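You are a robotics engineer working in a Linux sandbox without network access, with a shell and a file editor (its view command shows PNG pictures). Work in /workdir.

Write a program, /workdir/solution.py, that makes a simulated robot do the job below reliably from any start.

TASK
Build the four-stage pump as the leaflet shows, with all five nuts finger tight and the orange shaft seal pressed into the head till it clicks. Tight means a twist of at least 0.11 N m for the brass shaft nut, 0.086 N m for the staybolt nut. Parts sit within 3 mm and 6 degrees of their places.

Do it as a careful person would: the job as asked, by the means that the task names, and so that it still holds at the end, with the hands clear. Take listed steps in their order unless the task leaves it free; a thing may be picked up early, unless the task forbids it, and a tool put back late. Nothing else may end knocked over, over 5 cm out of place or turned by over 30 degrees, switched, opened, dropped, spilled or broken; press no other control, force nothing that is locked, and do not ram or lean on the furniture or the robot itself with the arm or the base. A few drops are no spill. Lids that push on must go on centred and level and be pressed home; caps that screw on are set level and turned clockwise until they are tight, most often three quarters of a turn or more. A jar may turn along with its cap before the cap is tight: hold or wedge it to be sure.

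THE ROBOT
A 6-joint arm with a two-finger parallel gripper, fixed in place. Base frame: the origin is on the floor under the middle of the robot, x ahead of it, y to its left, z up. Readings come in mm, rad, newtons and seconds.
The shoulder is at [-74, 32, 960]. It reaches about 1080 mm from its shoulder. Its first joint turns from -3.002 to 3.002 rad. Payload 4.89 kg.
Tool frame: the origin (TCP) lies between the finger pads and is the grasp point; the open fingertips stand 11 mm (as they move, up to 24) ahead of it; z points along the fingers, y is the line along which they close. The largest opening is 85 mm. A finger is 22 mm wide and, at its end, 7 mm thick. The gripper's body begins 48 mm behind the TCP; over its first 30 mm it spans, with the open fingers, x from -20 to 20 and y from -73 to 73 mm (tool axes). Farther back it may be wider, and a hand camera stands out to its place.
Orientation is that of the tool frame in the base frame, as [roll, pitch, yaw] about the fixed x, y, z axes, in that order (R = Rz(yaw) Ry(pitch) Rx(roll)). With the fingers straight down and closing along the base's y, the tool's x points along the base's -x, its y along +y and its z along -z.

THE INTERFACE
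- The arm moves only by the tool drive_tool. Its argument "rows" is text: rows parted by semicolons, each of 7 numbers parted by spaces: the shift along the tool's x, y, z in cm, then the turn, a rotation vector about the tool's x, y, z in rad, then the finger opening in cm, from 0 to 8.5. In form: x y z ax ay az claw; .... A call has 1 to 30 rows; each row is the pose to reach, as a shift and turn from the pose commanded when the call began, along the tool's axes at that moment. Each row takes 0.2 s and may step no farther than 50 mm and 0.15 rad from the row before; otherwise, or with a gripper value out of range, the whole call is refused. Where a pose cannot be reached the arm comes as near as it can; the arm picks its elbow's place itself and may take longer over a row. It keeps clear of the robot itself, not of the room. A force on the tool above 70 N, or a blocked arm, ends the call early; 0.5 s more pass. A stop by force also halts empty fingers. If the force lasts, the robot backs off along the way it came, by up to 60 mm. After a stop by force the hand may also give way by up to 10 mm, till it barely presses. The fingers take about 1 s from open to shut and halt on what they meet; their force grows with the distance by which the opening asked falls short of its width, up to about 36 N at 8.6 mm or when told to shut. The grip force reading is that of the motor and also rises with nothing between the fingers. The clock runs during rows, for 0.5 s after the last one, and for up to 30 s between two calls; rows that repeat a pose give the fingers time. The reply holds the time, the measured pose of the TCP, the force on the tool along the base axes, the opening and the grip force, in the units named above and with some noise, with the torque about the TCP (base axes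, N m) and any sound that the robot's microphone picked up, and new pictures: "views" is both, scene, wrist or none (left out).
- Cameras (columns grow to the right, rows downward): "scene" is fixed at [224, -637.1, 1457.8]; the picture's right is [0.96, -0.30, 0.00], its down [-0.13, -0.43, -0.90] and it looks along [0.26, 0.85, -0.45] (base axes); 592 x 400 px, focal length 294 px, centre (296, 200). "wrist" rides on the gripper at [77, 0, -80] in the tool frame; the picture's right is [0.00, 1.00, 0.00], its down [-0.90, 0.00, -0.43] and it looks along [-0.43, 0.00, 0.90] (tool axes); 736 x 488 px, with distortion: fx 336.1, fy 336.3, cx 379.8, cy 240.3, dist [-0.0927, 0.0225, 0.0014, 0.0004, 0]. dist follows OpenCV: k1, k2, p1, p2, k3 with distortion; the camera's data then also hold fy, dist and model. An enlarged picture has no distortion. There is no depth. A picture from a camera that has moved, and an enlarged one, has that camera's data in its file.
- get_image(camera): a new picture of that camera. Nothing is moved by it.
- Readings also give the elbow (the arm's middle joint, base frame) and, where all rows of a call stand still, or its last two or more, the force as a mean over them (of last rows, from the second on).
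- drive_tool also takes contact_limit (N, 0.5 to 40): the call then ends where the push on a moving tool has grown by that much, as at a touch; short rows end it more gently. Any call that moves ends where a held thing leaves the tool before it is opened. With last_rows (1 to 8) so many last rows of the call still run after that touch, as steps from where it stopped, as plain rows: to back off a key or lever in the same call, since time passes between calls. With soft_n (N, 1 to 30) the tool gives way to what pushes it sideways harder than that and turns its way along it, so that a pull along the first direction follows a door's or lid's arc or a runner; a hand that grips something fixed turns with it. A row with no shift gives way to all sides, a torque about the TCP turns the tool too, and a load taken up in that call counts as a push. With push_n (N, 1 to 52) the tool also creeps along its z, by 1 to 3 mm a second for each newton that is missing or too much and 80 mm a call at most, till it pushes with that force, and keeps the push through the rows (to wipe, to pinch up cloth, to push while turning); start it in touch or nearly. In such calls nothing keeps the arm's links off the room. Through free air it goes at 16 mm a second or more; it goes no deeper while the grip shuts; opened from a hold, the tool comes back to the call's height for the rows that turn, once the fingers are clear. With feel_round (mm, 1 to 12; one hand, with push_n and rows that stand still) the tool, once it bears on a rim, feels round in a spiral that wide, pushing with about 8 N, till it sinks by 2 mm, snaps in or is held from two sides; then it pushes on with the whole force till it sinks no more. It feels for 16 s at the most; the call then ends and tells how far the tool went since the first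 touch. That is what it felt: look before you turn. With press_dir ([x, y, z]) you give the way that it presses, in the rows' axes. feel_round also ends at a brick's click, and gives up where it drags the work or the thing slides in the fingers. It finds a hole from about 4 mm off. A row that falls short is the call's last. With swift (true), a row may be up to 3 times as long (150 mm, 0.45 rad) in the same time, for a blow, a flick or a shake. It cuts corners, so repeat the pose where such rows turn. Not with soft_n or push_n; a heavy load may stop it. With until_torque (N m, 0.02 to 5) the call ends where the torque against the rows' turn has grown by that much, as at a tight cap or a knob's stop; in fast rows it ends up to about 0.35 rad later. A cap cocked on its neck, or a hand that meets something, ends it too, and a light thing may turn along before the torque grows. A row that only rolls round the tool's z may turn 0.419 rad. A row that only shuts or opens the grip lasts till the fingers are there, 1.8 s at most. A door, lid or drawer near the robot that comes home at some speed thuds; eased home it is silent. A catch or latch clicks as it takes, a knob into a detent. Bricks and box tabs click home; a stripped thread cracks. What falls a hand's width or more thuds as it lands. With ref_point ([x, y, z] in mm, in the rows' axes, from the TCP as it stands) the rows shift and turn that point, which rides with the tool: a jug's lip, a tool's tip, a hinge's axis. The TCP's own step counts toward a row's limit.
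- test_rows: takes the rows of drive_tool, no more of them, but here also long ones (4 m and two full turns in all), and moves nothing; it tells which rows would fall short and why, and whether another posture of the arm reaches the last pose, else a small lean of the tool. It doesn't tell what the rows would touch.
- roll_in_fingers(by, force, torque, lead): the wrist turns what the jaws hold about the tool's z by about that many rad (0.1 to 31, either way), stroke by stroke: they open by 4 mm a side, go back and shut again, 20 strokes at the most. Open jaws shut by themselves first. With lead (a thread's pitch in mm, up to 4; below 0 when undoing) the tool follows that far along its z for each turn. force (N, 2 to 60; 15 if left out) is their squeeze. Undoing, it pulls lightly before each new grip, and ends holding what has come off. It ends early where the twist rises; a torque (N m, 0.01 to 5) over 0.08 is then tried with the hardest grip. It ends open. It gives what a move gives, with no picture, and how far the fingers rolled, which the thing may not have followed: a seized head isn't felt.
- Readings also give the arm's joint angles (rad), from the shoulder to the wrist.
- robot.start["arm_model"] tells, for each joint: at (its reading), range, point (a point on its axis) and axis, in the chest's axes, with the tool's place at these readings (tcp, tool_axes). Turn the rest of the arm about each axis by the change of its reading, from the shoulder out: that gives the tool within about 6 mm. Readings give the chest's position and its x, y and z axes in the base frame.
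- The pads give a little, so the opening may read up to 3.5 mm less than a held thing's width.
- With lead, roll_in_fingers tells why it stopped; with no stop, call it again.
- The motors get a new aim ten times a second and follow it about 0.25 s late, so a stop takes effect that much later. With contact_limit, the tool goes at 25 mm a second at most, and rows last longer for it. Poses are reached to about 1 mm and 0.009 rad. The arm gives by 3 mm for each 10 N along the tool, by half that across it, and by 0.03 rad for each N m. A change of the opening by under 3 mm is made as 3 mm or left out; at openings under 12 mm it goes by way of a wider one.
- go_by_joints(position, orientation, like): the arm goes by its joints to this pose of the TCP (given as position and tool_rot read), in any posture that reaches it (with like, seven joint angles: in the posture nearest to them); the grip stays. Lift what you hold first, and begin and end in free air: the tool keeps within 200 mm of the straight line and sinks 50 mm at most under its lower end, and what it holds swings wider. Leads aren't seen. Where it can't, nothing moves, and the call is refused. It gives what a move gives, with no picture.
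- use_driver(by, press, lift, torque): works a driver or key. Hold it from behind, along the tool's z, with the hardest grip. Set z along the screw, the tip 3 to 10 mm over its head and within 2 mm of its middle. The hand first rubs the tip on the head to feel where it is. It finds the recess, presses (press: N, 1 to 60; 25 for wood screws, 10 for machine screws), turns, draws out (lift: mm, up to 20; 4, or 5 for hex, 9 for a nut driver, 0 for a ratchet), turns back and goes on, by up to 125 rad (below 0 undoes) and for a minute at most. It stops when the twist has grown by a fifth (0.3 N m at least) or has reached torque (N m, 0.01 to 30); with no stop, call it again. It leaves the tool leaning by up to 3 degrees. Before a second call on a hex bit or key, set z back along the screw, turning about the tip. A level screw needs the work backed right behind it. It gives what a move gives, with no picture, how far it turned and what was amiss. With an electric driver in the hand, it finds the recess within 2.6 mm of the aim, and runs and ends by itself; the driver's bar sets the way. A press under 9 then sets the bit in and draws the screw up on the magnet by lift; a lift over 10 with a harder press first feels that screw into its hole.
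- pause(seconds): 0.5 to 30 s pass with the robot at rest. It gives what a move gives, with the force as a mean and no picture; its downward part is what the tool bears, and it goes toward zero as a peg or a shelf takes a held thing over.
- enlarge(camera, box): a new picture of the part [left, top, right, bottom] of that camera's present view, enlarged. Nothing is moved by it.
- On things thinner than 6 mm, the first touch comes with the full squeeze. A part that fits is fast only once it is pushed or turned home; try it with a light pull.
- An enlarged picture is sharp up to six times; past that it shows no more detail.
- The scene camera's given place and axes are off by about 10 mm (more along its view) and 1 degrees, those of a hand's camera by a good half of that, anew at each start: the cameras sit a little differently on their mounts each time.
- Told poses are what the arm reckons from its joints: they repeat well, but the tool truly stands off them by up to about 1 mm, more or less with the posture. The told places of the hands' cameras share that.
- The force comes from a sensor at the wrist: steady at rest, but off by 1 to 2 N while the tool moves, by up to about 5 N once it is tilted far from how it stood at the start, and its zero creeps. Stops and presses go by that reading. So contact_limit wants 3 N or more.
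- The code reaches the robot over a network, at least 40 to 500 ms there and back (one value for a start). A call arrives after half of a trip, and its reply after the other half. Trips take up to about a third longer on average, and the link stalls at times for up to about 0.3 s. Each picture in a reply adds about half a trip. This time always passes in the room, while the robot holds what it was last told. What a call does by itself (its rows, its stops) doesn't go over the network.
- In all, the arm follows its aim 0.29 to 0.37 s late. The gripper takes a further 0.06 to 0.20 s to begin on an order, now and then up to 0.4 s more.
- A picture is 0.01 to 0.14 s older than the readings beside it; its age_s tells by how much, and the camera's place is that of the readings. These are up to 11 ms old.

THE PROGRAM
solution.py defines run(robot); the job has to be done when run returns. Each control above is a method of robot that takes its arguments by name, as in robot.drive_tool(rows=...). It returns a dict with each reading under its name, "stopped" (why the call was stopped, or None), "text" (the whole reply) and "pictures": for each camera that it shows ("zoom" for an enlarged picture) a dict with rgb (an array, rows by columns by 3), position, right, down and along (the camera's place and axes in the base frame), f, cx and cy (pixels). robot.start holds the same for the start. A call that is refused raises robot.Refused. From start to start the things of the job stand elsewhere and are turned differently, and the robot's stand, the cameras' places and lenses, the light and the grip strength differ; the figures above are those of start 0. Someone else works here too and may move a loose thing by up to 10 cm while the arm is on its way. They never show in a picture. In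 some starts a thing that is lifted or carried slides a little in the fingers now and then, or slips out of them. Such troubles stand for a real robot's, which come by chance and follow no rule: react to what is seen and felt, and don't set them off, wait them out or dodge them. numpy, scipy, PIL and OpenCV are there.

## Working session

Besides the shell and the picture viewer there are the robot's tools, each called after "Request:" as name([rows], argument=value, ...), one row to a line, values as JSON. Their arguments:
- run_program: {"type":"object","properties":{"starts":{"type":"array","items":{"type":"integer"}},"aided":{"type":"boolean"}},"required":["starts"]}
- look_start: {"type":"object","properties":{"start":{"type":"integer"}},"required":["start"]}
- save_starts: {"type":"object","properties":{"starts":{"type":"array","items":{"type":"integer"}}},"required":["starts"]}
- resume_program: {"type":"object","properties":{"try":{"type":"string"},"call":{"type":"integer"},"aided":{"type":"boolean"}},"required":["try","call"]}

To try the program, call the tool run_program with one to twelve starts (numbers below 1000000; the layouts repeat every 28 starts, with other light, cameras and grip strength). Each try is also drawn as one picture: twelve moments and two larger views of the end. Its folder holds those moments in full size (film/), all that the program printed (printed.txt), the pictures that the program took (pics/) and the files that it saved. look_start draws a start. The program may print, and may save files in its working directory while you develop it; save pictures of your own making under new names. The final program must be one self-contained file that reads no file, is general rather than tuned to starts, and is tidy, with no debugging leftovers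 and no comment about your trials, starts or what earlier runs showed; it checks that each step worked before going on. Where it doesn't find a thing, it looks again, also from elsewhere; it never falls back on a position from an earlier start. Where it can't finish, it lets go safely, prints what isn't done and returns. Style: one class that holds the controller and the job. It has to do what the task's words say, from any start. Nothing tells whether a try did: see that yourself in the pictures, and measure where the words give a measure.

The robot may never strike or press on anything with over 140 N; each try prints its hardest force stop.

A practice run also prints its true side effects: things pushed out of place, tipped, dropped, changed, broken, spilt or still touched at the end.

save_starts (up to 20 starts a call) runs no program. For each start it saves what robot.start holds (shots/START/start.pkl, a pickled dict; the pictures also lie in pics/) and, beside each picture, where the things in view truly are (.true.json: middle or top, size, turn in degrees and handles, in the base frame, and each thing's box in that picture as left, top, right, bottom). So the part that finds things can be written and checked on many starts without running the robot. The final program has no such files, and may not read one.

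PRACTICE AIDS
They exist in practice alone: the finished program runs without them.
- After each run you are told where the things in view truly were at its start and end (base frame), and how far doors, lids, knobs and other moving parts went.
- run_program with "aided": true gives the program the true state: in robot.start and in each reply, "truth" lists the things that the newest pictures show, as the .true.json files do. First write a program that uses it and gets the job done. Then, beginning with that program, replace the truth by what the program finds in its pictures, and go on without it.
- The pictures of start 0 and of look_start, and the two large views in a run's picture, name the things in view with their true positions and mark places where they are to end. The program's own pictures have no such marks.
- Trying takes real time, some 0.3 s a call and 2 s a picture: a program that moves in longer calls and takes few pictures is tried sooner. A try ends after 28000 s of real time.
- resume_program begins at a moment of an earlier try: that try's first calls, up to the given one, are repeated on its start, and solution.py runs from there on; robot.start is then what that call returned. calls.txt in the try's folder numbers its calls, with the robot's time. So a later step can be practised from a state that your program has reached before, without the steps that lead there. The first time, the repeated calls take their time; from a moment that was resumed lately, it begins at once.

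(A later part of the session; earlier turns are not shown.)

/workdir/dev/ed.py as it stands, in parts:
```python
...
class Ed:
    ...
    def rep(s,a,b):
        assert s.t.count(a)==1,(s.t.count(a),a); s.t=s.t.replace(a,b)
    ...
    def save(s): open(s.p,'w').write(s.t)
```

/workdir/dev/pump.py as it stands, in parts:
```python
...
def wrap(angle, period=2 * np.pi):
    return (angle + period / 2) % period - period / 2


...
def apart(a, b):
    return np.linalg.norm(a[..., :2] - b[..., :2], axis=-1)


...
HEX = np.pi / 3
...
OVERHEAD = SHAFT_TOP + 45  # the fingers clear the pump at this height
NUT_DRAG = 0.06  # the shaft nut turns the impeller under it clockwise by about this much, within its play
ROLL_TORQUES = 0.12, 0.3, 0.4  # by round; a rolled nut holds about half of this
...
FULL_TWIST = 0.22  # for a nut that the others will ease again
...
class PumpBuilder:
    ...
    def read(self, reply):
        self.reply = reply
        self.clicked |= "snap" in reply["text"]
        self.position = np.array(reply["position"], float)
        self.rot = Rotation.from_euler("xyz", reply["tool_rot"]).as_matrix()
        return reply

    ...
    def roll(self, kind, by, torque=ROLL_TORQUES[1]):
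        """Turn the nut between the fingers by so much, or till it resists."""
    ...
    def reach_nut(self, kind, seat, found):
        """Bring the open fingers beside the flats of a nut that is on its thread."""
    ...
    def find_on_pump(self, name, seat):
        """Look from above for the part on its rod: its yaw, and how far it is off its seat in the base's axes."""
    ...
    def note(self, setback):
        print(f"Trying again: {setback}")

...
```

```bash
cd /workdir && sed -n 720,1100p dev/pump.py; cat dev/exp.py; cat dev/mk.sh
```

```text
            self.drive([(place, rot)])
        self.grip(0)
        self.parts, width = self.others(part), self.reply["gripper_width"]
        if not max(kind.width - 6, 2) < width < kind.width + 4:
            self.grip(opening)
            return False
        place = (part.place - self.position) @ self.rot
        self.held = Record(name=part.name, kind=kind, width=width, tries=0,
                           rot=self.rot.T @ turn(UP * part.yaw), place=np.array([place[0], -kind.offset, place[2]]))
        self.rise(self.position[2] + 20, step=10)
        return True

    def pick_off_rim(self, name):
        """Look for a small part that came to rest on its rim, and take it by its faces so that it will be set down flat."""
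        kind = Record(**{**vars(KINDS[name]), "width": KINDS[name].height})
        for speck in self.specks:
            if kind.radius > 15 or any(apart(speck, part.place) < 20 for part in self.parts):
                continue
            heading, cells = self.heading(speck), square(35, 0.4, 10) + speck
            rot = upright(heading + np.pi / 2)
            self.travel(speck + OVERHEAD * UP - CAMERA_AT[0] * rot[:, 0], rot)
            shapes = islands(self.look(ring(42, 10) + speck), cells, apart(cells, speck) < 25, 9, 32)
            for (middle, yaw), quarter in product(shapes, (np.pi / 2, 0)):
                place = np.r_[middle, speck[2] + 5 + fingertip(kind.width)]
                rot, self.opening = upright(heading + wrap(yaw + quarter - heading, np.pi)), 32.0
                if self.clearance(place, rot, self.opening, self.blocks()) < 3:
                    continue
                self.travel(place + 85 * UP, rot)
                if self.take(Record(name=name, kind=kind, place=np.r_[middle, speck[2] + kind.radius], yaw=0.0), place, rot):
                    self.held.rot = (upright(0) @ turn([TIP_OVER, 0, 0])).T
                    self.held.place -= self.held.rot @ [0, -7, kind.radius]
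                    return True
        return False

    def check_hold(self):
        held = self.held
        if held and ("left the tool" in self.reply["text"] or self.reply["gripper_width"] < max(held.width - 4, 1.5)):
            self.held, self.last_seen = None, self.position + self.rot @ held.place
            self.on_pump = held.name == self.steps[0][0] and apart(self.last_seen, self.on_base(self.steps[0][1])) < 60
            raise RuntimeError(f"the {held.name} slipped out of the fingers")

    def let_go(self):
        width, self.held = self.held.width, None
        self.grip(min(width + 9, 85))

    def carrying_pose(self, place, yaw):
        """The tool's pose that has the held part upright at this place, turned to this yaw."""
        rot = turn(UP * yaw) @ self.held.rot.T
        return place - rot @ self.held.place, rot

    def set_down(self):
        """Put the held part on the nearest roomy spot within easy reach, best among the places where things stood."""
        held, spots, blocks = self.held, self.bench_cells, self.blocks()
        beside = gaps(spots, blocks)[0].min(1) - held.kind.radius
        radii = apart(spots, self.shoulder)
        outlying = Delaunay(np.vstack([ring(70, 0, 4) + self.base, *self.finds])[:, :2]).find_simplex(spots[:, :2]) < 0
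        cost = (apart(spots, self.position) + 12 * np.maximum(55 - beside, 0) + 12 * np.maximum(abs(radii - 620) - 220, 0)
                + 6 * np.maximum(190 - apart(spots, self.base), 0) + 400 * outlying)
        for spot in spots[cost.argsort()[::3]]:
            yaw = yaw_of(self.rot @ held.rot) + self.polar(spot)[1] - yaw_of(self.rot)
            place, rot = self.carrying_pose(spot, yaw)
            roomy = self.overreach(place + 110 * UP, rot) < 0 and self.clearance(place, rot, held.width + 9, blocks) > 14
            if roomy and self.reachable(self.route(place, rot)):
                break
        else:
            raise LookupError(f"there is no room for the {held.name}")
        self.travel(place + 35 * UP, rot)
        if self.drive([(place - 8 * UP, rot)], contact_limit=5) or self.position[2] > place[2] + 22:
            self.bench_cells = spots[apart(spots, spot) > 60]
            raise RuntimeError(f"the {held.name} didn't touch down on the bench")
        self.let_go()
        self.parts.append(Record(name=held.name, kind=KINDS[held.name], place=spot, yaw=yaw, foiled=[]))
        self.drive([(self.aim[0] - 20 * rot[:, 2], rot)])
        self.rise(place[2] + 112 - held.kind.depth)

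    def fetch(self, name):
        """Hold a part of this kind with an upright grip, after moving it to a handier spot if need be."""
        for _ in range(4):
            if self.held and self.held.name == name and self.held.tries:
                return
            if self.held:
                self.set_down()
            if self.last_seen is not None:
                self.survey()
            for swing in (0, 1.3, -1.3):
                if not any(part.name == name for part in self.parts):
                    self.survey(swing)
            if name == "head":
                self.clear_round_pump()
            grasps = []
            for part in sorted(self.parts, key=lambda part: abs(apart(part.place, self.shoulder) - 600)):
                if part.name == name and not any(grasp.cost < 12 for grasp in grasps):
                    grasps.append(self.choose_grasp(part))
            if grasps:
                self.pick(min(grasps, key=lambda option: option.cost))
            elif not self.pick_off_rim(name):
                raise LookupError(f"no {name} was found")
        raise RuntimeError(f"the {name} can't be taken upright")

    def clear_round_pump(self):
        """Move the small parts that the head would make hard to get at."""
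        for part in [part for part in self.parts if part.name != "head" and apart(part.place, self.base) < 170]:
            self.capped = True
            awkward = self.choose_grasp(part).cost > 25
            self.capped = False
            if awkward:
                self.pick(self.choose_grasp(part))
                self.set_down()

    # Assembling

    def seat_pose(self, seat):
        """The tool's pose that has the held part on this seat, with the fingers between the staybolts."""
        yaw = yaw_of(upright(self.yaw) @ self.held.rot)
        if self.held.kind.period and not self.held.kind.lead:
            yaw -= wrap(yaw - self.yaw, self.held.kind.period)
        return self.carrying_pose(seat, yaw)

    def inspect_load(self):
        """Measure how the part sits in the fingers."""
        held, kind = self.held, self.held.kind
        rot, place = self.rot @ held.rot, self.position + self.rot @ held.place
        view = self.look_at_part(kind, place - 4 * UP, above=6)
        starts = [(rot, place + self.rot[:, 2] * slide) for slide in np.arange(-2, 9, 1.0)]
        play, sway = (3, .03) if kind.offset else (0.8, .01)
        score, rot, place = fit_part(view, kind, starts, play, (0,), [.3, .3, 2, sway, .03, .03], self.rot)
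        if score < 0.22:
            held.tries = 0
            raise RuntimeError(f"the {held.name} sits badly in the fingers")
        held.rot, held.place = self.rot.T @ rot, (place - self.position) @ self.rot

    def deliver(self, seat):
        """Thread the held part on as far as the fingers can take it."""
        kind = self.held.kind
        above = np.r_[seat[:2], self.base[2] + SHAFT_TOP + 15]
        self.travel(*self.seat_pose(above))
        self.held.tries -= 1
        self.inspect_load()
        self.settle(*self.seat_pose(above - 11 * UP))
        place, rot = self.seat_pose(seat + kind.early * UP)
        palm_stop = self.base[2] + SHAFT_TOP - 46
        place[2] = max(place[2], palm_stop)
        free = place[2] == palm_stop or kind.early > 15
        self.drive([(place - (0 if free else 3) * UP, rot)], contact_limit=6 if kind.lead else 12)
        if self.position[2] > place[2] + 3:
            raise RuntimeError(f"the {self.held.name} caught on its way down")
        if free and apart(place, self.position) > 0.4:
            self.settle(place, rot)

    def roll(self, kind, by, torque=ROLL_TORQUES[1]):
        """Turn the nut between the fingers by so much, or till it resists."""
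        for _ in range(5):
            reply = self.read(self.robot.roll_in_fingers(by=min(by, 31), lead=kind.lead, torque=torque))
            self.aim, self.opening = (self.position, self.rot), reply["gripper_width"]
            by -= reply["fingers rolled"]
            if reply["stopped"] or by < 0.6:
                break

    def start_nut(self, kind, seat):
        """Start the held nut, centre the hand on the thread and run the nut down till it almost bears."""
        self.held = None
        self.roll(kind, 3)
        self.settle(np.r_[seat[:2], self.position[2]], upright(yaw_of(self.rot)))
        self.roll(kind, kind.early / kind.lead * 2 * np.pi - 3)

    def reach_nut(self, kind, seat, found):
        """Bring the open fingers beside the flats of a nut that is on its thread."""
        rot = upright(self.yaw + wrap(found.yaw - self.yaw, HEX))
        place = seat + (found.offset[2] + kind.depth + 1 + fingertip(kind.width)) * UP
        self.opening = kind.width + 12
        self.travel(place + 25 * UP, rot)
        self.settle(place + 12 * UP, rot)
        if not self.drive([(place, rot)], contact_limit=5) and self.position[2] > place[2] + 3:
            raise RuntimeError("the fingers were stopped above the nut")

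    def twist_at_rest(self):
        return np.mean([self.read(self.robot.pause(seconds=0.5))["torque"][2] for _ in range(3)])

    def prove_nut(self, kind, twist, further):
        """Whether the nut between the fingers holds this twist with hardly a turn; if not, tighten it to the further one."""
        zero = self.twist_at_rest()
        self.grip(0)
        for count in range(12):
            firm = count < 3
            self.drive([(self.aim[0], turn(-0.03 * UP) @ self.aim[1])])
            if self.twist_at_rest() - zero > (twist if firm else further):
                break
        self.grip(kind.width + 12)
        return firm

    def tighten(self, name):
        """Tighten the nuts of this kind crosswise and by degrees; one eases the others, so go round till none gives."""
        kind, seats = KINDS[name], [self.on_base(seat) for other, seat in STEPS if other == name]
        for torque, seat in product(ROLL_TORQUES, seats):
            self.reach_nut(kind, seat, self.find_on_pump(name, seat))
            self.roll(kind, 15, torque)
        for twist in PROOF_TWISTS:
            firm = True
            for seat in reversed(seats):
                self.reach_nut(kind, seat, self.find_on_pump(name, seat))
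                firm &= self.prove_nut(kind, twist, FULL_TWIST if len(seats) > 1 else twist)
            if firm:
                return
        raise RuntimeError(f"a {name} isn't tight yet")

    def press_seal(self, seat):
        """Press the seal in till it clicks, with a fingertip on either side of the shaft."""
        self.opening = 12.6
        top = seat + (KINDS["seal"].height + fingertip(self.opening)) * UP
        self.travel(top + 25 * UP, upright(self.yaw))
        self.settle(top + 14 * UP, upright(self.yaw))
        self.drive([(top, upright(self.yaw))], contact_limit=5)
        for force in (25, 38):
            self.read(self.robot.drive_tool(rows=self.rows([self.aim] * 10), push_n=force))
            self.aim = self.position, self.rot
            if self.clicked:
                return
        raise RuntimeError("the seal didn't click")

    def find_on_pump(self, name, seat):
        """Look from above for the part on its rod: its yaw, and how far it is off its seat in the base's axes."""
        kind = KINDS[name]
        self.rise(self.base[2] + OVERHEAD)
        self.opening = max(self.opening, 50.0)
        for swing in (0, 1.5, -1.5):
            rot = upright(self.yaw + swing)
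            self.travel(np.r_[seat[:2], self.base[2] + OVERHEAD] + 25 * rot[:, 0], rot)
            view = self.look_at_part(kind, seat, margin=8, above=15)
            starts = [(turn(UP * self.yaw), seat + rise * UP) for rise in np.arange(-3, 18, 0.75 if kind.lead else 1.5)]
            play = 6 if name == "chamber" else 0.7
            yaws = kind.yaws if kind.period == HEX else (0,)
            score, rot, place = fit_part(view, kind, starts, play, yaws, [play / 2, play / 2, 3, .03, .03, .05])
            if score > 0.42:
                return Record(offset=(place - seat) @ self.base_rot(), yaw=yaw_of(rot))
        if self.on_pump:
            self.on_pump, self.last_seen = False, seat
        raise RuntimeError(f"the {name} isn't on the pump")

    def nudge(self, kind, seat, offset):
        """Push a chamber that rests off centre toward the shaft, from between the staybolts, till it drops in."""
        for axis in np.argsort(abs(offset[:2])):
            if abs(offset[axis]) < 0.7:
                continue
            outward = self.base_rot()[:, axis] * np.sign(offset[axis])
            yaw = np.arctan2(-outward[1], -outward[0])
            rot = min((upright(yaw, 0.33), upright(yaw + np.pi, -0.33)), key=lambda r: abs(wrap(yaw_of(r) - self.heading(seat))))
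            corner = rot @ [11 * np.sign(-outward @ rot[:, 0]), 0, fingertip(4)]
            home = seat + 18 * UP + (kind.radius - 0.3) * outward - corner
            self.opening = 4.0
            self.travel(home + 14 * outward + 60 * UP, rot)
            self.drive([(home + 10 * outward, rot)], contact_limit=5)
            self.drive([(home, rot)], step=1.5, contact_limit=6)
            self.drive([(home + 14 * outward, rot), (home + 14 * outward + 60 * UP, rot)])

    def turn_impeller(self, seat, found, goal):
        """Turn an impeller to this angle from the shaft's hexagon, with the fingertips on its vanes."""
        angle = wrap(found.yaw - self.yaw, HEX)
        self.opening = 30.0
        vanes = seat + (found.offset[2] + 9 + fingertip(self.opening)) * UP
        self.travel(np.r_[seat[:2], self.base[2] + OVERHEAD], upright(self.yaw + angle))
        self.drive([(vanes + 12 * UP, upright(self.yaw + angle))], contact_limit=5)
        self.drive([(vanes - 4 * UP, upright(self.yaw + angle))], step=1.5, contact_limit=3)
        pressed = self.aim[0] - 1.5 * UP
        self.drive([(pressed, upright(self.yaw + between)) for between in np.linspace(angle, goal, 12)])
        self.rise(self.base[2] + OVERHEAD)

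    def install(self, name, seat):
        """Put a part on, unless it is on already, and see that it is down on its seat."""
        kind = KINDS[name]
        if not self.on_pump:
            self.fetch(name)
            self.clicked = False
            self.deliver(seat)
            self.on_pump = True
            if kind.lead:
                self.start_nut(kind, seat)
            else:
                self.let_go()
        found = self.find_on_pump(name, seat)
        self.last_seen = None
        if name == "seal":
            self.press_seal(seat)
            found = self.find_on_pump(name, seat)
        for _ in range(4):
            if found.offset[2] < (4.2 if kind.lead else 3.2):
                break
            if kind.lead:
                self.reach_nut(kind, seat, found)
                self.roll(kind, (found.offset[2] - 1.5) / kind.lead * 2 * np.pi)
            elif name == "chamber":
                self.nudge(kind, seat, found.offset)
            elif name == "impeller":
                self.turn_impeller(seat, found, -0.15 * np.sign(wrap(found.yaw - self.yaw, HEX)))
            found = self.find_on_pump(name, seat)
        else:
            raise RuntimeError(f"the {name} isn't down on its seat")
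        if name == "impeller" and self.steps[1][0] == "shaft nut":
            self.turn_impeller(seat, found, NUT_DRAG)

    def persist(self, action, *arguments):
        """Carry out a step, beginning it anew after each setback."""
        for _ in range(10):
            try:
                return action(*arguments)
            except (RuntimeError, self.robot.Refused) as setback:
                self.note(setback)
                self.withdraw()
        raise LookupError("the same step went wrong again and again")

    def note(self, setback):
        print(f"Trying again: {setback}")

    def withdraw(self):
        """Lift the hand straight out of whatever it is in."""
        try:
            self.rise(self.base[2] + (OVERHEAD if apart(self.position, self.base) < 130 else 135))
        except RuntimeError:
            self.withdraw()

    def give_up(self, trouble):
        """Put down whatever is held, get clear and tell what is left to do."""
        try:
            if self.held:
                self.persist(lambda: self.held and self.set_down())
            if self.base is not None:
                self.withdraw()
        except (LookupError, self.robot.Refused) as further:
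            print(f"The hand could not get clear: {further}.")
        print(f"Stopped: {trouble}. Not done: {', '.join(name for name, _ in self.steps)}.")

    def build(self):
        try:
            self.find_base()
            self.persist(self.survey)
            while self.steps:
                name, seat = self.steps[0]
                self.persist(self.install, name, self.on_base(seat))
                self.on_pump, self.capped = False, self.capped or name == "head"
                if KINDS[name].lead and self.steps[1][0] != name:
                    self.persist(self.tighten, name)
                self.steps.pop(0)
            self.rise(self.base[2] + 300)
            print("The pump is built.")
        except (LookupError, self.robot.Refused) as trouble:
            self.give_up(trouble)


def run(robot):
    PumpBuilder(robot).build()

def _yaws(s):
    r=s.robot.get_image(camera='wrist'); T=r['truth']; T=T.get('things',[]) if isinstance(T,dict) else T
    T=sorted((t for t in T if apart(np.array(t['centre']),s.base)<8 and ('nut' in t['name'] or 'imp' in t['name'])),key=lambda t:t['centre'][2])
    return ' '.join('%+d'%round(float(np.degrees(wrap(np.radians(t['yaw'])-s.yaw-HEX/2,HEX)))) if 'imp' in t['name'] else 'nut %d'%t['yaw'] for t in T)
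def _wrap(name):
    f=getattr(Dev,name)
    def g(s,*a):
        r=f(s,*a); print(name,a[1:] if name!='reach_nut' else '',s.reply.get('fingers rolled',''),'tool %.1f'%np.degrees(wrap(yaw_of(s.rot)-s.yaw)),_yaws(s)); return r
    setattr(Dev,name,g)
for n in ('roll','prove_nut','reach_nut'): _wrap(n)
def _install(s,name,seat):
    if name!='shaft nut': raise LookupError('checked')
Dev.install=_install
#!/bin/sh
# usage: mk.sh [STOP] [RESUME]
cd /workdir; { cat dev/pump.py; echo "STOP=${1:-99}; RESUME='${2:-}'"; cat dev/devlog.py; } > solution.py; python3 -m py_compile solution.py
```

```bash
cd /workdir && cat dev/ed.py && python3 - <<'E'
import sys
sys.path.insert(0,'dev')
s=open('dev/pump.py').read()
old='''        for torque, seat in product(ROLL_TORQUES, seats):
            self.reach_nut(kind, seat, self.find_on_pump(name, seat))
            self.roll(kind, 15, torque)
'''
new='''        alone = len(seats) == 1
        for torque, seat in product(ROLL_TORQUES[:2] if alone else ROLL_TORQUES, seats):
            self.reach_nut(kind, seat, self.find_on_pump(name, seat))
            self.roll(kind, 15, torque)
'''
assert old in s
s=s.replace(old,new)
old="FULL_TWIST if len(seats) > 1 else twist"
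assert old in s
s=s.replace(old,"twist if alone else FULL_TWIST")
open('dev/pump.py','w').write(s)
E
sh dev/mk.sh 12 /workdir/runs/055_start6/state11.pkl; cat dev/exp.py >> solution.py; cat dev/devlog.py
```

```text
import re
class Ed:
    def __init__(s,p='/workdir/dev/pump.py'): s.p=p; s.t=open(p).read()
    def rep(s,a,b):
        assert s.t.count(a)==1,(s.t.count(a),a); s.t=s.t.replace(a,b)
    def fn(s,name,new):
        m=re.search(r'^( *)def %s\('%name,s.t,re.M); assert m,name; ind=len(m.group(1))
        rest=s.t[m.end():]; e=re.search(r'\n\n+(?= {0,%d}\S)'%ind,rest); end=m.end()+(e.start() if e else len(rest))
        s.t=s.t[:m.start()]+new.strip('\n')+s.t[end:] if new.strip() else s.t[:m.start()]+s.t[end:].lstrip('\n')
    def save(s): open(s.p,'w').write(s.t)


import os as _os, pickle as _pk, time as _time, traceback as _tb, sys as _sys
_LOG=open('log.txt','w'); _FITS=[]; PRE=(); _J=[None]; _ODD=set(); _TW=[]
np.set_printoptions(precision=2,suppress=True,linewidth=220)
def _say(*a):
    j=_J[0]; _LOG.write('%4d %6.1f '%(j.robot.n,j.reply['time'])+' '.join(str(x) for x in a)+'\n'); _LOG.flush()
class _Rob:
    def __init__(s,r): s.r=r; s.n=0; s.start=r.start; s.Refused=r.Refused; s.z=0; s.truth=None
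    def __getattr__(s,name):
        f=getattr(s.r,name)
        def g(**k):
            try: d=f(**k)
            except s.Refused as e: _say('REFUSED',name,e); raise
            s.n+=1
            if name=='enlarge': s.z+=1
            if d.get('truth'): s.truth=d['truth']
            if name in('drive_tool','roll_in_fingers'):
                ex=[l for l in d['text'].split('\n') if not l.startswith(('time','position','tool_rot','wrist_force','torque','gripper_','joint','elbow','chest','mean force'))]
                _say('   ',name[:5],{a:b for a,b in k.items() if a!='rows'} or '',np.array(d['position']),'F',d['wrist_force'],'w',d['gripper_width'],' | '.join(ex)[:170])
            if 'leant' in d['text']: _J[0].setbacks.append('LEANT@%d'%s.n)
            if name=='test_rows' and 'short' in d['text']: _say('    test',d['text'][:150].replace('\n',' '))
            return d
        return g
_fit0=fit_part
def fit_part(view,kind,starts,half,yaws,leeway,axes=EYE):
    r=_fit0(view,kind,starts,half,yaws,leeway,axes); who=_sys._getframe(1).f_code.co_name; j=_J[0]
    name=[n for n,k in KINDS.items() if k is kind][0]
    _FITS.append(dict(who=who,name=name,z=view.z,view={k:v for k,v in vars(view).items() if k!='rgb'},starts=starts,half=half,yaws=yaws,leeway=leeway,axes=axes,res=r,tool=(j.position,j.rot),n=j.robot.n,base=(j.base,j.yaw)))
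    ref=starts[0][1] if len(starts)==1 else starts[2][1]
    _say('fit',who,name,'%.2f'%r[0],r[2],'d',(r[2]-ref)@axes,'turn',np.degrees(turn_of(r[1]@starts[0][0].T)@axes))
    return r
class Dev(PumpBuilder):
    def look(s,points=None):
        v=super().look(points); v.z=s.robot.z; return v
    def note(s,e): _say('SETBACK',e); s.setbacks.append('%d:%s'%(len(STEPS)-len(s.steps),e))
    def install(s,name,seat):
        k=len(STEPS)-len(s.steps); _say('STEP',k,name)
        if not _os.path.exists('state%02d.pkl'%k): _pk.dump({a:b for a,b in vars(s).items() if a not in('robot','reply','bare','find_base')}|{'bare':np.packbits(s.bare)},open('state%02d.pkl'%k,'wb')); _pk.dump(_FITS,open('fits.pkl','wb'))
        if k>=STOP: raise LookupError('dev stop')
        if PRE and k in PRE and k not in _ODD:
            _ODD.add(k); s.pre(name,seat)
        super().install(name,seat)
    def pick(s,g):
        _say('PICK',g.part.name,g.part.place,'r %.0f'%s.polar(g.part.place)[0],{k:round(float(v),2) for k,v in vars(g).items() if k!='part'}); super().pick(g)
    def find_on_pump(s,name,seat):
        r=super().find_on_pump(name,seat); T=s.robot.truth or []; T=T.get('things',[]) if isinstance(T,dict) else T
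        _say('ONPUMP',r.offset,'yaw %.1f'%np.degrees(wrap(r.yaw,HEX)),[(t['name'].split()[-1],(np.array(t['centre'])-s.base).round().tolist(),t['tilt']) for t in T if apart(np.array(t['centre']),seat)<25 and t['centre'][2]>seat[2]-3 and name in t['name']]); return r
    def pre(s,name,seat):
        kind=KINDS[name]; rot=upright(s.yaw); s.opening=max(s.opening,50.); s.travel(np.r_[seat[:2],s.base[2]+SHAFT_TOP+45]+25*rot[:,0],rot)
        view=s.look_at_part(kind,seat,margin=8,above=15)
        starts=[(turn(UP*s.yaw),seat+rise*UP) for rise in np.arange(-3,18,0.75 if kind.lead else 1.5)]; play=6 if name=='chamber' else 0.7
        fit_part(view,kind,starts,play,kind.yaws if kind.period==HEX else (0,),[play/2,play/2,3,.03,.03,.05])
    def tighten(s,name): _say('TIGHTEN'); super().tighten(name)
    def identify(s,name,place):
        n=len(s.parts); super().identify(name,place)
        T=s.robot.truth or []; T=T.get('things',[]) if isinstance(T,dict) else T
        for t in T:
            if t.get('tilt',0)>8 and 'leaflet' not in t['name'] and str(t) not in _ODD: _ODD.add(str(t)); _say('TILTED',t['name'],(np.array(t['centre'])-s.base)@s.base_rot(),t['tilt'])
    def twist_at_rest(s):
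        t=super().twist_at_rest(); _TW.append(t); return t
    def prove_nut(s,kind,twist,*a):
        _TW.clear(); r=super().prove_nut(kind,twist,*a); t=np.array(_TW[1:])-_TW[0]; _say('PROVE',twist,r,t); s.proofs.append('%d:%d'%(len(t),100*max(t))); return r
    def turn_impeller(s,*a): _say('ALIGN',a[2]); s.setbacks.append('%d:align'%(len(STEPS)-len(s.steps))); super().turn_impeller(*a)
    def nudge(s,*a): _say('NUDGE'); s.setbacks.append('%d:nudge'%(len(STEPS)-len(s.steps))); super().nudge(*a)
    def let_go(s):
        _say('LETGO',s.held.name,(s.position+s.rot@s.held.place-s.base)@s.base_rot(),'held',s.held.place); super().let_go()
    def set_down(s): _say('SET DOWN'); super().set_down()
    def survey(s,swing=0.0):
        _say('SURVEY',s.missing(),swing); super().survey(swing); _say('SURVEYED missing',s.missing(),len(s.parts),'base',s.base,s.yaw)
def run(robot):
    if RESUME and 'wrist' not in robot.start.get('pictures',{}):
        r=robot.get_image(camera='wrist'); robot.start={**robot.start,**r,'arm_model':{'point':[[60,0,0]]}}
    j=Dev(_Rob(robot)); _J[0]=j; j.setbacks=[]; j.proofs=[]
    if RESUME:
        st=_pk.load(open(RESUME,'rb')); st['bare']=np.unpackbits(st['bare'])[:j.bare.size].reshape(j.bare.shape).astype(bool)
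        for p in st['parts']: p.kind=KINDS[p.name]
        [st.pop(k) for k in ('position','rot','aim')]; st['opening']=j.opening; vars(j).update(st); j.find_base=lambda:None; j.setbacks=[]
    try: j.build()
    finally: _pk.dump(_FITS,open('fits.pkl','wb')); print(j.setbacks,' '.join(j.proofs))
```

Request:
resume_program(try="055_start6", call=293, aided=true)

```text
start 6: the program ran to its end; ended at 899 s after 75 calls; force stops 0; side effects: none; picture: runs/058_start6/film.png
truly, at the start (base frame, mm): stage chamber middle [76.0, 770.0, 753.0], turned -117.0 degrees; stage impeller middle [668.0, 236.0, 746.0], turned 157.0 degrees; stage chamber middle [396.0, 942.0, 753.0], turned -3.0 degrees; stage impeller middle [343.0, 447.0, 746.0], turned 103.0 degrees; spacer sleeve middle [526.0, 648.0, 745.0], turned 121.0 degrees; stage chamber middle [329.0, 827.0, 753.0], turned -49.0 degrees; stage impeller middle [783.0, 371.0, 746.0], turned 22.0 degrees; spacer sleeve middle [410.0, 748.0, 745.0], turned 145.0 degrees; stage chamber middle [253.0, 652.0, 753.0], turned -108.0 degrees; stage impeller middle [537.0, 360.0, 746.0], turned 8.0 degrees; outer jacket middle [99.0, 911.0, 786.0], turned 43.0 degrees; pump head middle [840.0, 253.0, 752.0], turned -62.0 degrees; brass shaft nut middle [295.0, 560.0, 745.0], turned -173.0 degrees; orange shaft seal middle [473.0, 701.0, 745.0], turned -47.0 degrees; staybolt nut middle [558.0, 758.0, 745.0], turned 162.0 degrees; staybolt nut middle [609.0, 300.0, 745.0], turned 48.0 degrees
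truly, at the end (base frame, mm): stage chamber middle [434.0, 576.0, 818.0], turned -147.0 degrees; stage chamber middle [434.0, 576.0, 862.0], turned -8.0 degrees; stage chamber middle [434.0, 577.0, 840.0], turned -66.0 degrees; stage impeller middle [435.0, 576.0, 862.0], turned 69.0 degrees; stage chamber middle [435.0, 576.0, 796.0], turned -122.0 degrees; outer jacket middle [99.0, 911.0, 786.0], turned 43.0 degrees; brass shaft nut middle [435.0, 576.0, 873.0], turned 109.0 degrees; orange shaft seal middle [473.0, 701.0, 745.0], turned -47.0 degrees; staybolt nut middle [558.0, 758.0, 745.0], turned 162.0 degrees; staybolt nut middle [609.0, 300.0, 745.0], turned 48.0 degrees; staybolt nut middle [651.0, 459.0, 745.0], turned 28.0 degrees; staybolt nut middle [585.0, 673.0, 745.0], turned -51.0 degrees; leaflet middle [781.0, 760.0, 873.0], turned -47.0 degrees
reach_nut   tool 20.5 +3 nut -175
roll (15, 0.12) 0.332 tool -14.5 +2 nut 151
reach_nut   tool -16.6 +2 nut 151
roll (15, 0.3) 0.454 tool 13.5 -1 nut 117
reach_nut   tool 12.0 -1 nut 117
prove_nut (0.17, 0.17)  tool 3.3 -5 nut 110
reach_nut   tool 6.3 -5 nut 110
prove_nut (0.16, 0.16)  tool 3.3 -6 nut 109
Stopped: checked. Not done: jacket, head, staybolt nut, staybolt nut, staybolt nut, staybolt nut, seal.
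[] 5:17 2:18
```

```bash
cd /workdir && sed -i 's/^NUT_DRAG = 0.06 /NUT_DRAG = 0.08 /' dev/pump.py && grep -n "^NUT_DRAG" dev/pump.py && cat > dev/exp2.py <<'E'

def _yaws(s):
    r=s.robot.get_image(camera='wrist'); T=r['truth']; T=T.get('things',[]) if isinstance(T,dict) else T
    T=sorted((t for t in T if apart(np.array(t['centre']),s.base)<8 and ('nut' in t['name'] or 'imp' in t['name'])),key=lambda t:t['centre'][2])
    return ' '.join('%+d'%round(float(np.degrees(wrap(np.radians(t['yaw'])-s.yaw-HEX/2,HEX)))) if 'imp' in t['name'] else 'n%d'%t['yaw'] for t in T)
def _wrap(name):
    f=getattr(Dev,name)
    def g(s,*a):
        r=f(s,*a); print(name[:4],_yaws(s),end='; '); return r
    setattr(Dev,name,g)
for n in ('roll','prove_nut'): _wrap(n)
E
sh dev/mk.sh 12; cat dev/exp2.py >> solution.py; python3 -m py_compile solution.py
```

```text
118:NUT_DRAG = 0.08  # the shaft nut turns the impeller under it clockwise by about this much, within its play
```

Request:
run_program(starts=[6,63,12,19,25,2], aided=true)

```text
start 6: the program ran to its end; ended at 967 s after 397 calls; force stops 0; side effects: none; picture: runs/059_start6/film.png
truly, at the start (base frame, mm): stage chamber middle [76.0, 770.0, 753.0], turned -117.0 degrees; stage impeller middle [668.0, 236.0, 746.0], turned 157.0 degrees; stage chamber middle [396.0, 942.0, 753.0], turned -3.0 degrees; stage impeller middle [343.0, 447.0, 746.0], turned 103.0 degrees; spacer sleeve middle [526.0, 648.0, 745.0], turned 121.0 degrees; stage chamber middle [329.0, 827.0, 753.0], turned -49.0 degrees; stage impeller middle [783.0, 371.0, 746.0], turned 22.0 degrees; spacer sleeve middle [410.0, 748.0, 745.0], turned 145.0 degrees; stage chamber middle [253.0, 652.0, 753.0], turned -108.0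 degrees; stage impeller middle [537.0, 360.0, 746.0], turned 8.0 degrees; outer jacket middle [99.0, 911.0, 786.0], turned 43.0 degrees; pump head middle [840.0, 253.0, 752.0], turned -62.0 degrees; brass shaft nut middle [295.0, 560.0, 745.0], turned -173.0 degrees; orange shaft seal middle [473.0, 701.0, 745.0], turned -47.0 degrees; staybolt nut middle [558.0, 758.0, 745.0], turned 162.0 degrees; staybolt nut middle [609.0, 300.0, 745.0], turned 48.0 degrees
truly, at the end (base frame, mm): stage chamber middle [435.0, 576.0, 818.0], turned -151.0 degrees; stage chamber middle [435.0, 577.0, 862.0], turned -8.0 degrees; stage chamber middle [435.0, 577.0, 840.0], turned -65.0 degrees; stage impeller middle [435.0, 576.0, 862.0], turned 76.0 degrees; stage chamber middle [435.0, 577.0, 796.0], turned -125.0 degrees; outer jacket middle [99.0, 911.0, 786.0], turned 43.0 degrees; brass shaft nut middle [435.0, 576.0, 873.0], turned 131.0 degrees; orange shaft seal middle [473.0, 701.0, 745.0], turned -47.0 degrees; staybolt nut middle [558.0, 758.0, 745.0], turned 162.0 degrees; staybolt nut middle [651.0, 459.0, 745.0], turned 28.0 degrees; staybolt nut middle [585.0, 673.0, 745.0], turned -51.0 degrees; leaflet middle [781.0, 760.0, 873.0], turned -47.0 degrees
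roll +0 +1 +1 +5 n-7; roll +0 +1 +1 +4 n-173; roll +0 +0 +0 +4 n155; roll +0 +0 +0 +3 n135; prov +0 -1 -2 +1 n131; Stopped: dev stop. Not done: jacket, head, staybolt nut, staybolt nut, staybolt nut, staybolt nut, seal.
['4:the impeller slipped out of the fingers', '4:the impeller slipped out of the fingers', '5:the grip missed the sleeve', '10:align'] 3:17

start 63: the program ran to its end; ended at 808 s after 404 calls; force stops 0; side effects: none; picture: runs/059_start63/film.png
truly, at the start (base frame, mm): stage chamber middle [618.0, -370.0, 753.0], turned 173.0 degrees; stage impeller middle [279.0, -326.0, 746.0], turned 159.0 degrees; spacer sleeve middle [303.0, -494.0, 745.0], turned 157.0 degrees; stage chamber middle [548.0, -112.0, 753.0], turned -109.0 degrees; stage impeller middle [387.0, -551.0, 746.0], turned -43.0 degrees; spacer sleeve middle [279.0, -120.0, 745.0], turned 2.0 degrees; stage chamber middle [502.0, -241.0, 753.0], turned 13.0 degrees; stage impeller middle [296.0, -231.0, 746.0], turned 151.0 degrees; stage chamber middle [370.0, -118.0, 753.0], turned -72.0 degrees; stage impeller middle [487.0, -696.0, 746.0], turned -16.0 degrees; outer jacket middle [475.0, 10.0, 786.0], turned 173.0 degrees; pump head middle [553.0, -543.0, 752.0], turned 52.0 degrees; brass shaft nut middle [610.0, 54.0, 745.0], turned -88.0 degrees; orange shaft seal middle [256.0, -486.0, 745.0], turned -177.0 degrees; staybolt nut middle [524.0, -796.0, 745.0], turned 35.0 degrees; staybolt nut middle [338.0, -794.0, 745.0], turned 16.0 degrees
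truly, at the end (base frame, mm): stage chamber middle [415.0, -400.0, 796.0], turned -126.0 degrees; stage chamber middle [415.0, -400.0, 840.0], turned -79.0 degrees; stage chamber middle [415.0, -400.0, 818.0], turned 61.0 degrees; stage impeller middle [415.0, -400.0, 862.0], turned -152.0 degrees; stage chamber middle [415.0, -400.0, 862.0], turned -32.0 degrees; outer jacket middle [475.0, 10.0, 786.0], turned 173.0 degrees; pump head middle [553.0, -543.0, 752.0], turned 52.0 degrees; brass shaft nut middle [415.0, -400.0, 873.0], turned -99.0 degrees; orange shaft seal middle [256.0, -486.0, 745.0], turned -177.0 degrees; staybolt nut middle [336.0, -647.0, 745.0], turned 3.0 degrees; leaflet middle [804.0, -402.0, 873.0], turned -97.0 degrees
roll +0 +1 +1 +5 n128; roll +0 +0 +1 +5 n-37; roll +0 +0 +0 +5 n-70; roll +0 +0 +0 +4 n-90; prov -1 -2 -4 -1 n-98; prov -1 -2 -4 -2 n-99; Stopped: dev stop. Not done: jacket, head, staybolt nut, staybolt nut, staybolt nut, staybolt nut, seal.
['4:the grip missed the impeller', '10:align'] 7:19 1:18

start 12: the program ran to its end; ended at 778 s after 356 calls; force stops 0; side effects: none; picture: runs/059_start12/film.png
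truly, at the start (base frame, mm): stage chamber middle [938.0, 66.0, 753.0], turned -71.0 degrees; stage impeller middle [965.0, -96.0, 746.0], turned -116.0 degrees; spacer sleeve middle [780.0, -164.0, 745.0], turned -176.0 degrees; stage chamber middle [795.0, 157.0, 753.0], turned 40.0 degrees; stage impeller middle [783.0, -412.0, 746.0], turned -40.0 degrees; spacer sleeve middle [962.0, -21.0, 745.0], turned -20.0 degrees; stage chamber middle [646.0, 27.0, 753.0], turned -159.0 degrees; stage impeller middle [712.0, -248.0, 746.0], turned 131.0 degrees; spacer sleeve middle [677.0, 213.0, 745.0], turned 110.0 degrees; stage chamber middle [710.0, 391.0, 753.0], turned -56.0 degrees; stage impeller middle [575.0, -132.0, 746.0], turned -83.0 degrees; outer jacket middle [848.0, 438.0, 786.0], turned -74.0 degrees; pump head middle [925.0, -315.0, 752.0], turned -173.0 degrees; brass shaft nut middle [612.0, 141.0, 745.0], turned 123.0 degrees; orange shaft seal middle [967.0, -415.0, 745.0], turned 114.0 degrees; staybolt nut middle [851.0, -176.0, 745.0], turned -27.0 degrees
truly, at the end (base frame, mm): stage chamber middle [766.0, -50.0, 862.0], turned -71.0 degrees; stage chamber middle [765.0, -50.0, 818.0], turned 40.0 degrees; stage chamber middle [765.0, -51.0, 796.0], turned -150.0 degrees; stage chamber middle [765.0, -50.0, 840.0], turned -76.0 degrees; stage impeller middle [765.0, -50.0, 862.0], turned -94.0 degrees; outer jacket middle [848.0, 438.0, 786.0], turned -74.0 degrees; pump head middle [925.0, -315.0, 752.0], turned -173.0 degrees; brass shaft nut middle [765.0, -50.0, 873.0], turned 81.0 degrees; orange shaft seal middle [967.0, -415.0, 745.0], turned 114.0 degrees; staybolt nut middle [851.0, -176.0, 745.0], turned -27.0 degrees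; staybolt nut middle [897.0, -141.0, 745.0], turned 65.0 degrees; staybolt nut middle [919.0, -466.0, 745.0], turned -27.0 degrees; staybolt nut middle [739.0, -324.0, 745.0], turned -133.0 degrees; leaflet middle [1129.0, 46.0, 873.0], turned -88.0 degrees
roll -1 +0 +3 +5 n-52; roll -1 +0 +3 +4 n141; roll -1 +0 +2 +4 n110; roll -1 +0 +2 +4 n91; prov -2 -3 -3 -3 n81; prov -2 -3 -3 -4 n81; Stopped: dev stop. Not done: jacket, head, staybolt nut, staybolt nut, staybolt nut, staybolt nut, seal.
['1:the impeller slipped out of the fingers', '10:align'] 7:18 1:18

start 19: the program ran to its end; ended at 921 s after 404 calls; force stops 0; side effects: none; picture: runs/059_start19/film.png
truly, at the start (base frame, mm): stage chamber middle [794.0, -545.0, 753.0], turned -102.0 degrees; stage impeller middle [387.0, -483.0, 746.0], turned -146.0 degrees; spacer sleeve middle [670.0, -309.0, 745.0], turned -138.0 degrees; stage chamber middle [930.0, -423.0, 753.0], turned 112.0 degrees; stage impeller middle [465.0, -419.0, 746.0], turned 4.0 degrees; spacer sleeve middle [650.0, -218.0, 745.0], turned -16.0 degrees; stage chamber middle [689.0, -453.0, 753.0], turned 114.0 degrees; stage impeller middle [309.0, -848.0, 746.0], turned 116.0 degrees; spacer sleeve middle [709.0, -184.0, 745.0], turned -116.0 degrees; stage chamber middle [570.0, -367.0, 753.0], turned -35.0 degrees; stage impeller middle [298.0, -616.0, 746.0], turned -51.0 degrees; outer jacket middle [975.0, -223.0, 786.0], turned -144.0 degrees; pump head middle [649.0, -668.0, 752.0], turned 64.0 degrees; brass shaft nut middle [791.0, -215.0, 745.0], turned -59.0 degrees; orange shaft seal middle [482.0, -759.0, 745.0], turned -106.0 degrees; staybolt nut middle [448.0, -603.0, 745.0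], turned -83.0 degrees
truly, at the end (base frame, mm): stage chamber middle [541.0, -541.0, 840.0], turned -87.0 degrees; stage chamber middle [541.0, -541.0, 862.0], turned 103.0 degrees; stage chamber middle [541.0, -540.0, 818.0], turned 121.0 degrees; stage impeller middle [541.0, -541.0, 862.0], turned 164.0 degrees; stage chamber middle [541.0, -541.0, 796.0], turned -31.0 degrees; outer jacket middle [975.0, -223.0, 786.0], turned -144.0 degrees; pump head middle [649.0, -668.0, 752.0], turned 64.0 degrees; brass shaft nut middle [541.0, -541.0, 873.0], turned 97.0 degrees; orange shaft seal middle [482.0, -759.0, 745.0], turned -106.0 degrees; staybolt nut middle [448.0, -603.0, 745.0], turned -83.0 degrees; staybolt nut middle [407.0, -739.0, 745.0], turned -146.0 degrees; staybolt nut middle [148.0, -743.0, 745.0], turned -150.0 degrees; staybolt nut middle [317.0, -696.0, 745.0], turned -125.0 degrees; leaflet middle [796.0, -801.0, 873.0], turned -138.0 degrees
roll +0 +1 +2 +5 n-37; roll +0 +1 +2 +5 n157; roll +0 +0 +1 +4 n124; roll +0 +0 +1 +4 n104; prov -1 -2 -2 -1 n98; prov -1 -2 -3 -1 n97; Stopped: dev stop. Not done: jacket, head, staybolt nut, staybolt nut, staybolt nut, staybolt nut, seal.
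['7:the grip missed the impeller', '9:the chamber caught on its way down', '10:align', '11:the shaft nut slipped out of the fingers', '11:the shaft nut slipped out of the fingers'] 5:19 1:16

start 25: the program ran to its end; ended at 791 s after 355 calls; force stops 0; side effects: none; picture: runs/059_start25/film.png
truly, at the start (base frame, mm): stage chamber middle [342.0, 838.0, 753.0], turned -123.0 degrees; stage impeller middle [835.0, 485.0, 746.0], turned 87.0 degrees; spacer sleeve middle [523.0, 367.0, 745.0], turned -46.0 degrees; stage chamber middle [582.0, 694.0, 753.0], turned -26.0 degrees; stage impeller middle [729.0, 363.0, 746.0], turned -41.0 degrees; spacer sleeve middle [421.0, 725.0, 745.0], turned 146.0 degrees; stage chamber middle [318.0, 686.0, 753.0], turned -134.0 degrees; stage impeller middle [468.0, 320.0, 746.0], turned 92.0 degrees; spacer sleeve middle [514.0, 833.0, 745.0], turned 108.0 degrees; stage chamber middle [408.0, 420.0, 753.0], turned 101.0 degrees; stage impeller middle [581.0, 411.0, 746.0], turned -73.0 degrees; outer jacket middle [209.0, 879.0, 786.0], turned 2.0 degrees; pump head middle [636.0, 268.0, 752.0], turned 177.0 degrees; brass shaft nut middle [155.0, 622.0, 745.0], turned 73.0 degrees; orange shaft seal middle [783.0, 261.0, 745.0], turned 40.0 degrees; staybolt nut middle [881.0, 325.0, 745.0], turned -29.0 degrees
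truly, at the end (base frame, mm): stage chamber middle [470.0, 541.0, 862.0], turned -137.0 degrees; stage impeller middle [470.0, 541.0, 862.0], turned 134.0 degrees; stage chamber middle [470.0, 542.0, 840.0], turned -21.0 degrees; stage chamber middle [470.0, 542.0, 818.0], turned -147.0 degrees; stage chamber middle [470.0, 541.0, 796.0], turned 109.0 degrees; outer jacket middle [209.0, 879.0, 786.0], turned 2.0 degrees; pump head middle [636.0, 268.0, 752.0], turned 177.0 degrees; brass shaft nut middle [470.0, 541.0, 873.0], turned 8.0 degrees; staybolt nut middle [727.0, 558.0, 745.0], turned -90.0 degrees; staybolt nut middle [610.0, 520.0, 745.0], turned 169.0 degrees; leaflet middle [796.0, 761.0, 873.0], turned -45.0 degrees
roll -2 +1 +0 +5 n-127; roll -2 +0 +0 +5 n67; roll -2 +0 -1 +4 n34; roll -2 +0 -1 +4 n15; prov -2 -2 -4 -1 n9; prov -2 -2 -4 -1 n8; Stopped: dev stop. Not done: jacket, head, staybolt nut, staybolt nut, staybolt nut, staybolt nut, seal.
['10:align'] 5:20 1:16

start 2: the program ran to its end; ended at 755 s after 343 calls; force stops 0; side effects: none; picture: runs/059_start2/film.png
truly, at the start (base frame, mm): stage chamber middle [111.0, 777.0, 753.0], turned -36.0 degrees; stage impeller middle [733.0, 141.0, 746.0], turned -37.0 degrees; spacer sleeve middle [385.0, 759.0, 745.0], turned -119.0 degrees; stage chamber middle [354.0, 857.0, 753.0], turned -7.0 degrees; stage impeller middle [347.0, 660.0, 746.0], turned 17.0 degrees; spacer sleeve middle [185.0, 668.0, 745.0], turned -166.0 degrees; stage chamber middle [332.0, 489.0, 753.0], turned -61.0 degrees; stage impeller middle [670.0, 518.0, 746.0], turned -125.0 degrees; spacer sleeve middle [180.0, 739.0, 745.0], turned -102.0 degrees; stage chamber middle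 [248.0, 605.0, 753.0], turned -172.0 degrees; stage impeller middle [553.0, 299.0, 746.0], turned -154.0 degrees; outer jacket middle [217.0, 935.0, 786.0], turned 109.0 degrees; pump head middle [857.0, 481.0, 752.0], turned 116.0 degrees; brass shaft nut middle [271.0, 733.0, 745.0], turned 42.0 degrees; orange shaft seal middle [617.0, 472.0, 745.0], turned -40.0 degrees; staybolt nut middle [672.0, 359.0, 745.0], turned -51.0 degrees
truly, at the end (base frame, mm): stage chamber middle [470.0, 540.0, 840.0], turned -72.0 degrees; stage chamber middle [470.0, 540.0, 862.0], turned -22.0 degrees; stage chamber middle [470.0, 541.0, 818.0], turned -68.0 degrees; stage impeller middle [470.0, 541.0, 862.0], turned -107.0 degrees; stage chamber middle [470.0, 541.0, 796.0], turned 176.0 degrees; outer jacket middle [217.0, 935.0, 786.0], turned 109.0 degrees; pump head middle [857.0, 481.0, 752.0], turned 116.0 degrees; brass shaft nut middle [470.0, 541.0, 873.0], turned 7.0 degrees; orange shaft seal middle [617.0, 472.0, 745.0], turned -40.0 degrees; staybolt nut middle [672.0, 359.0, 745.0], turned -51.0 degrees; staybolt nut middle [754.0, 450.0, 745.0], turned -118.0 degrees; leaflet middle [723.0, 803.0, 873.0], turned -38.0 degrees
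roll +0 +0 +0 +4 n-127; roll +0 +0 +0 +4 n67; roll +0 +0 +0 +4 n35; roll +0 +0 +0 +3 n15; prov -1 -2 -4 -1 n8; prov -1 -3 -4 -2 n7; Stopped: dev stop. Not done: jacket, head, staybolt nut, staybolt nut, staybolt nut, staybolt nut, seal.
['10:align'] 5:18 3:20
```

```bash
cd /workdir && cp dev/pump.py dev/pump_059.py && python3 - <<'E'
import sys
sys.path.insert(0,'dev')
from ed import Ed
e=Ed()
e.rep('''                self.note(setback)
''','''                print(f"Trying again: {setback}")
''')
e.rep('''    def note(self, setback):
        print(f"Trying again: {setback}")

''','')
e.save()
E
cp dev/pump.py solution.py && python3 -m py_compile solution.py && (python3 -m pyflakes solution.py 2>&1 | head); grep -n "truth\|open(\|pickle\|TODO\|print(" solution.py; wc solution.py; tail -50 solution.py
```

```text
python3.13: No module named pyflakes
1026:                print(f"Trying again: {setback}")
1045:            print(f"The hand could not get clear: {further}.")
1046:        print(f"Stopped: {trouble}. Not done: {', '.join(name for name, _ in self.steps)}.")
1060:            print("The pump is built.")
 1066  6917 57019 solution.py
        if name == "impeller" and self.steps[1][0] == "shaft nut":
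            self.turn_impeller(seat, found, NUT_DRAG)

    def persist(self, action, *arguments):
        """Carry out a step, beginning it anew after each setback."""
        for _ in range(10):
            try:
                return action(*arguments)
            except (RuntimeError, self.robot.Refused) as setback:
                print(f"Trying again: {setback}")
                self.withdraw()
        raise LookupError("the same step went wrong again and again")

    def withdraw(self):
        """Lift the hand straight out of whatever it is in."""
        try:
            self.rise(self.base[2] + (OVERHEAD if apart(self.position, self.base) < 130 else 135))
        except RuntimeError:
            self.withdraw()

    def give_up(self, trouble):
        """Put down whatever is held, get clear and tell what is left to do."""
        try:
            if self.held:
                self.persist(lambda: self.held and self.set_down())
            if self.base is not None:
                self.withdraw()
        except (LookupError, self.robot.Refused) as further:
            print(f"The hand could not get clear: {further}.")
        print(f"Stopped: {trouble}. Not done: {', '.join(name for name, _ in self.steps)}.")

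    def build(self):
        try:
            self.find_base()
            self.persist(self.survey)
            while self.steps:
                name, seat = self.steps[0]
                self.persist(self.install, name, self.on_base(seat))
                self.on_pump, self.capped = False, self.capped or name == "head"
                if KINDS[name].lead and self.steps[1][0] != name:
                    self.persist(self.tighten, name)
                self.steps.pop(0)
            self.rise(self.base[2] + 300)
            print("The pump is built.")
        except (LookupError, self.robot.Refused) as trouble:
            self.give_up(trouble)


def run(robot):
    PumpBuilder(robot).build()
```

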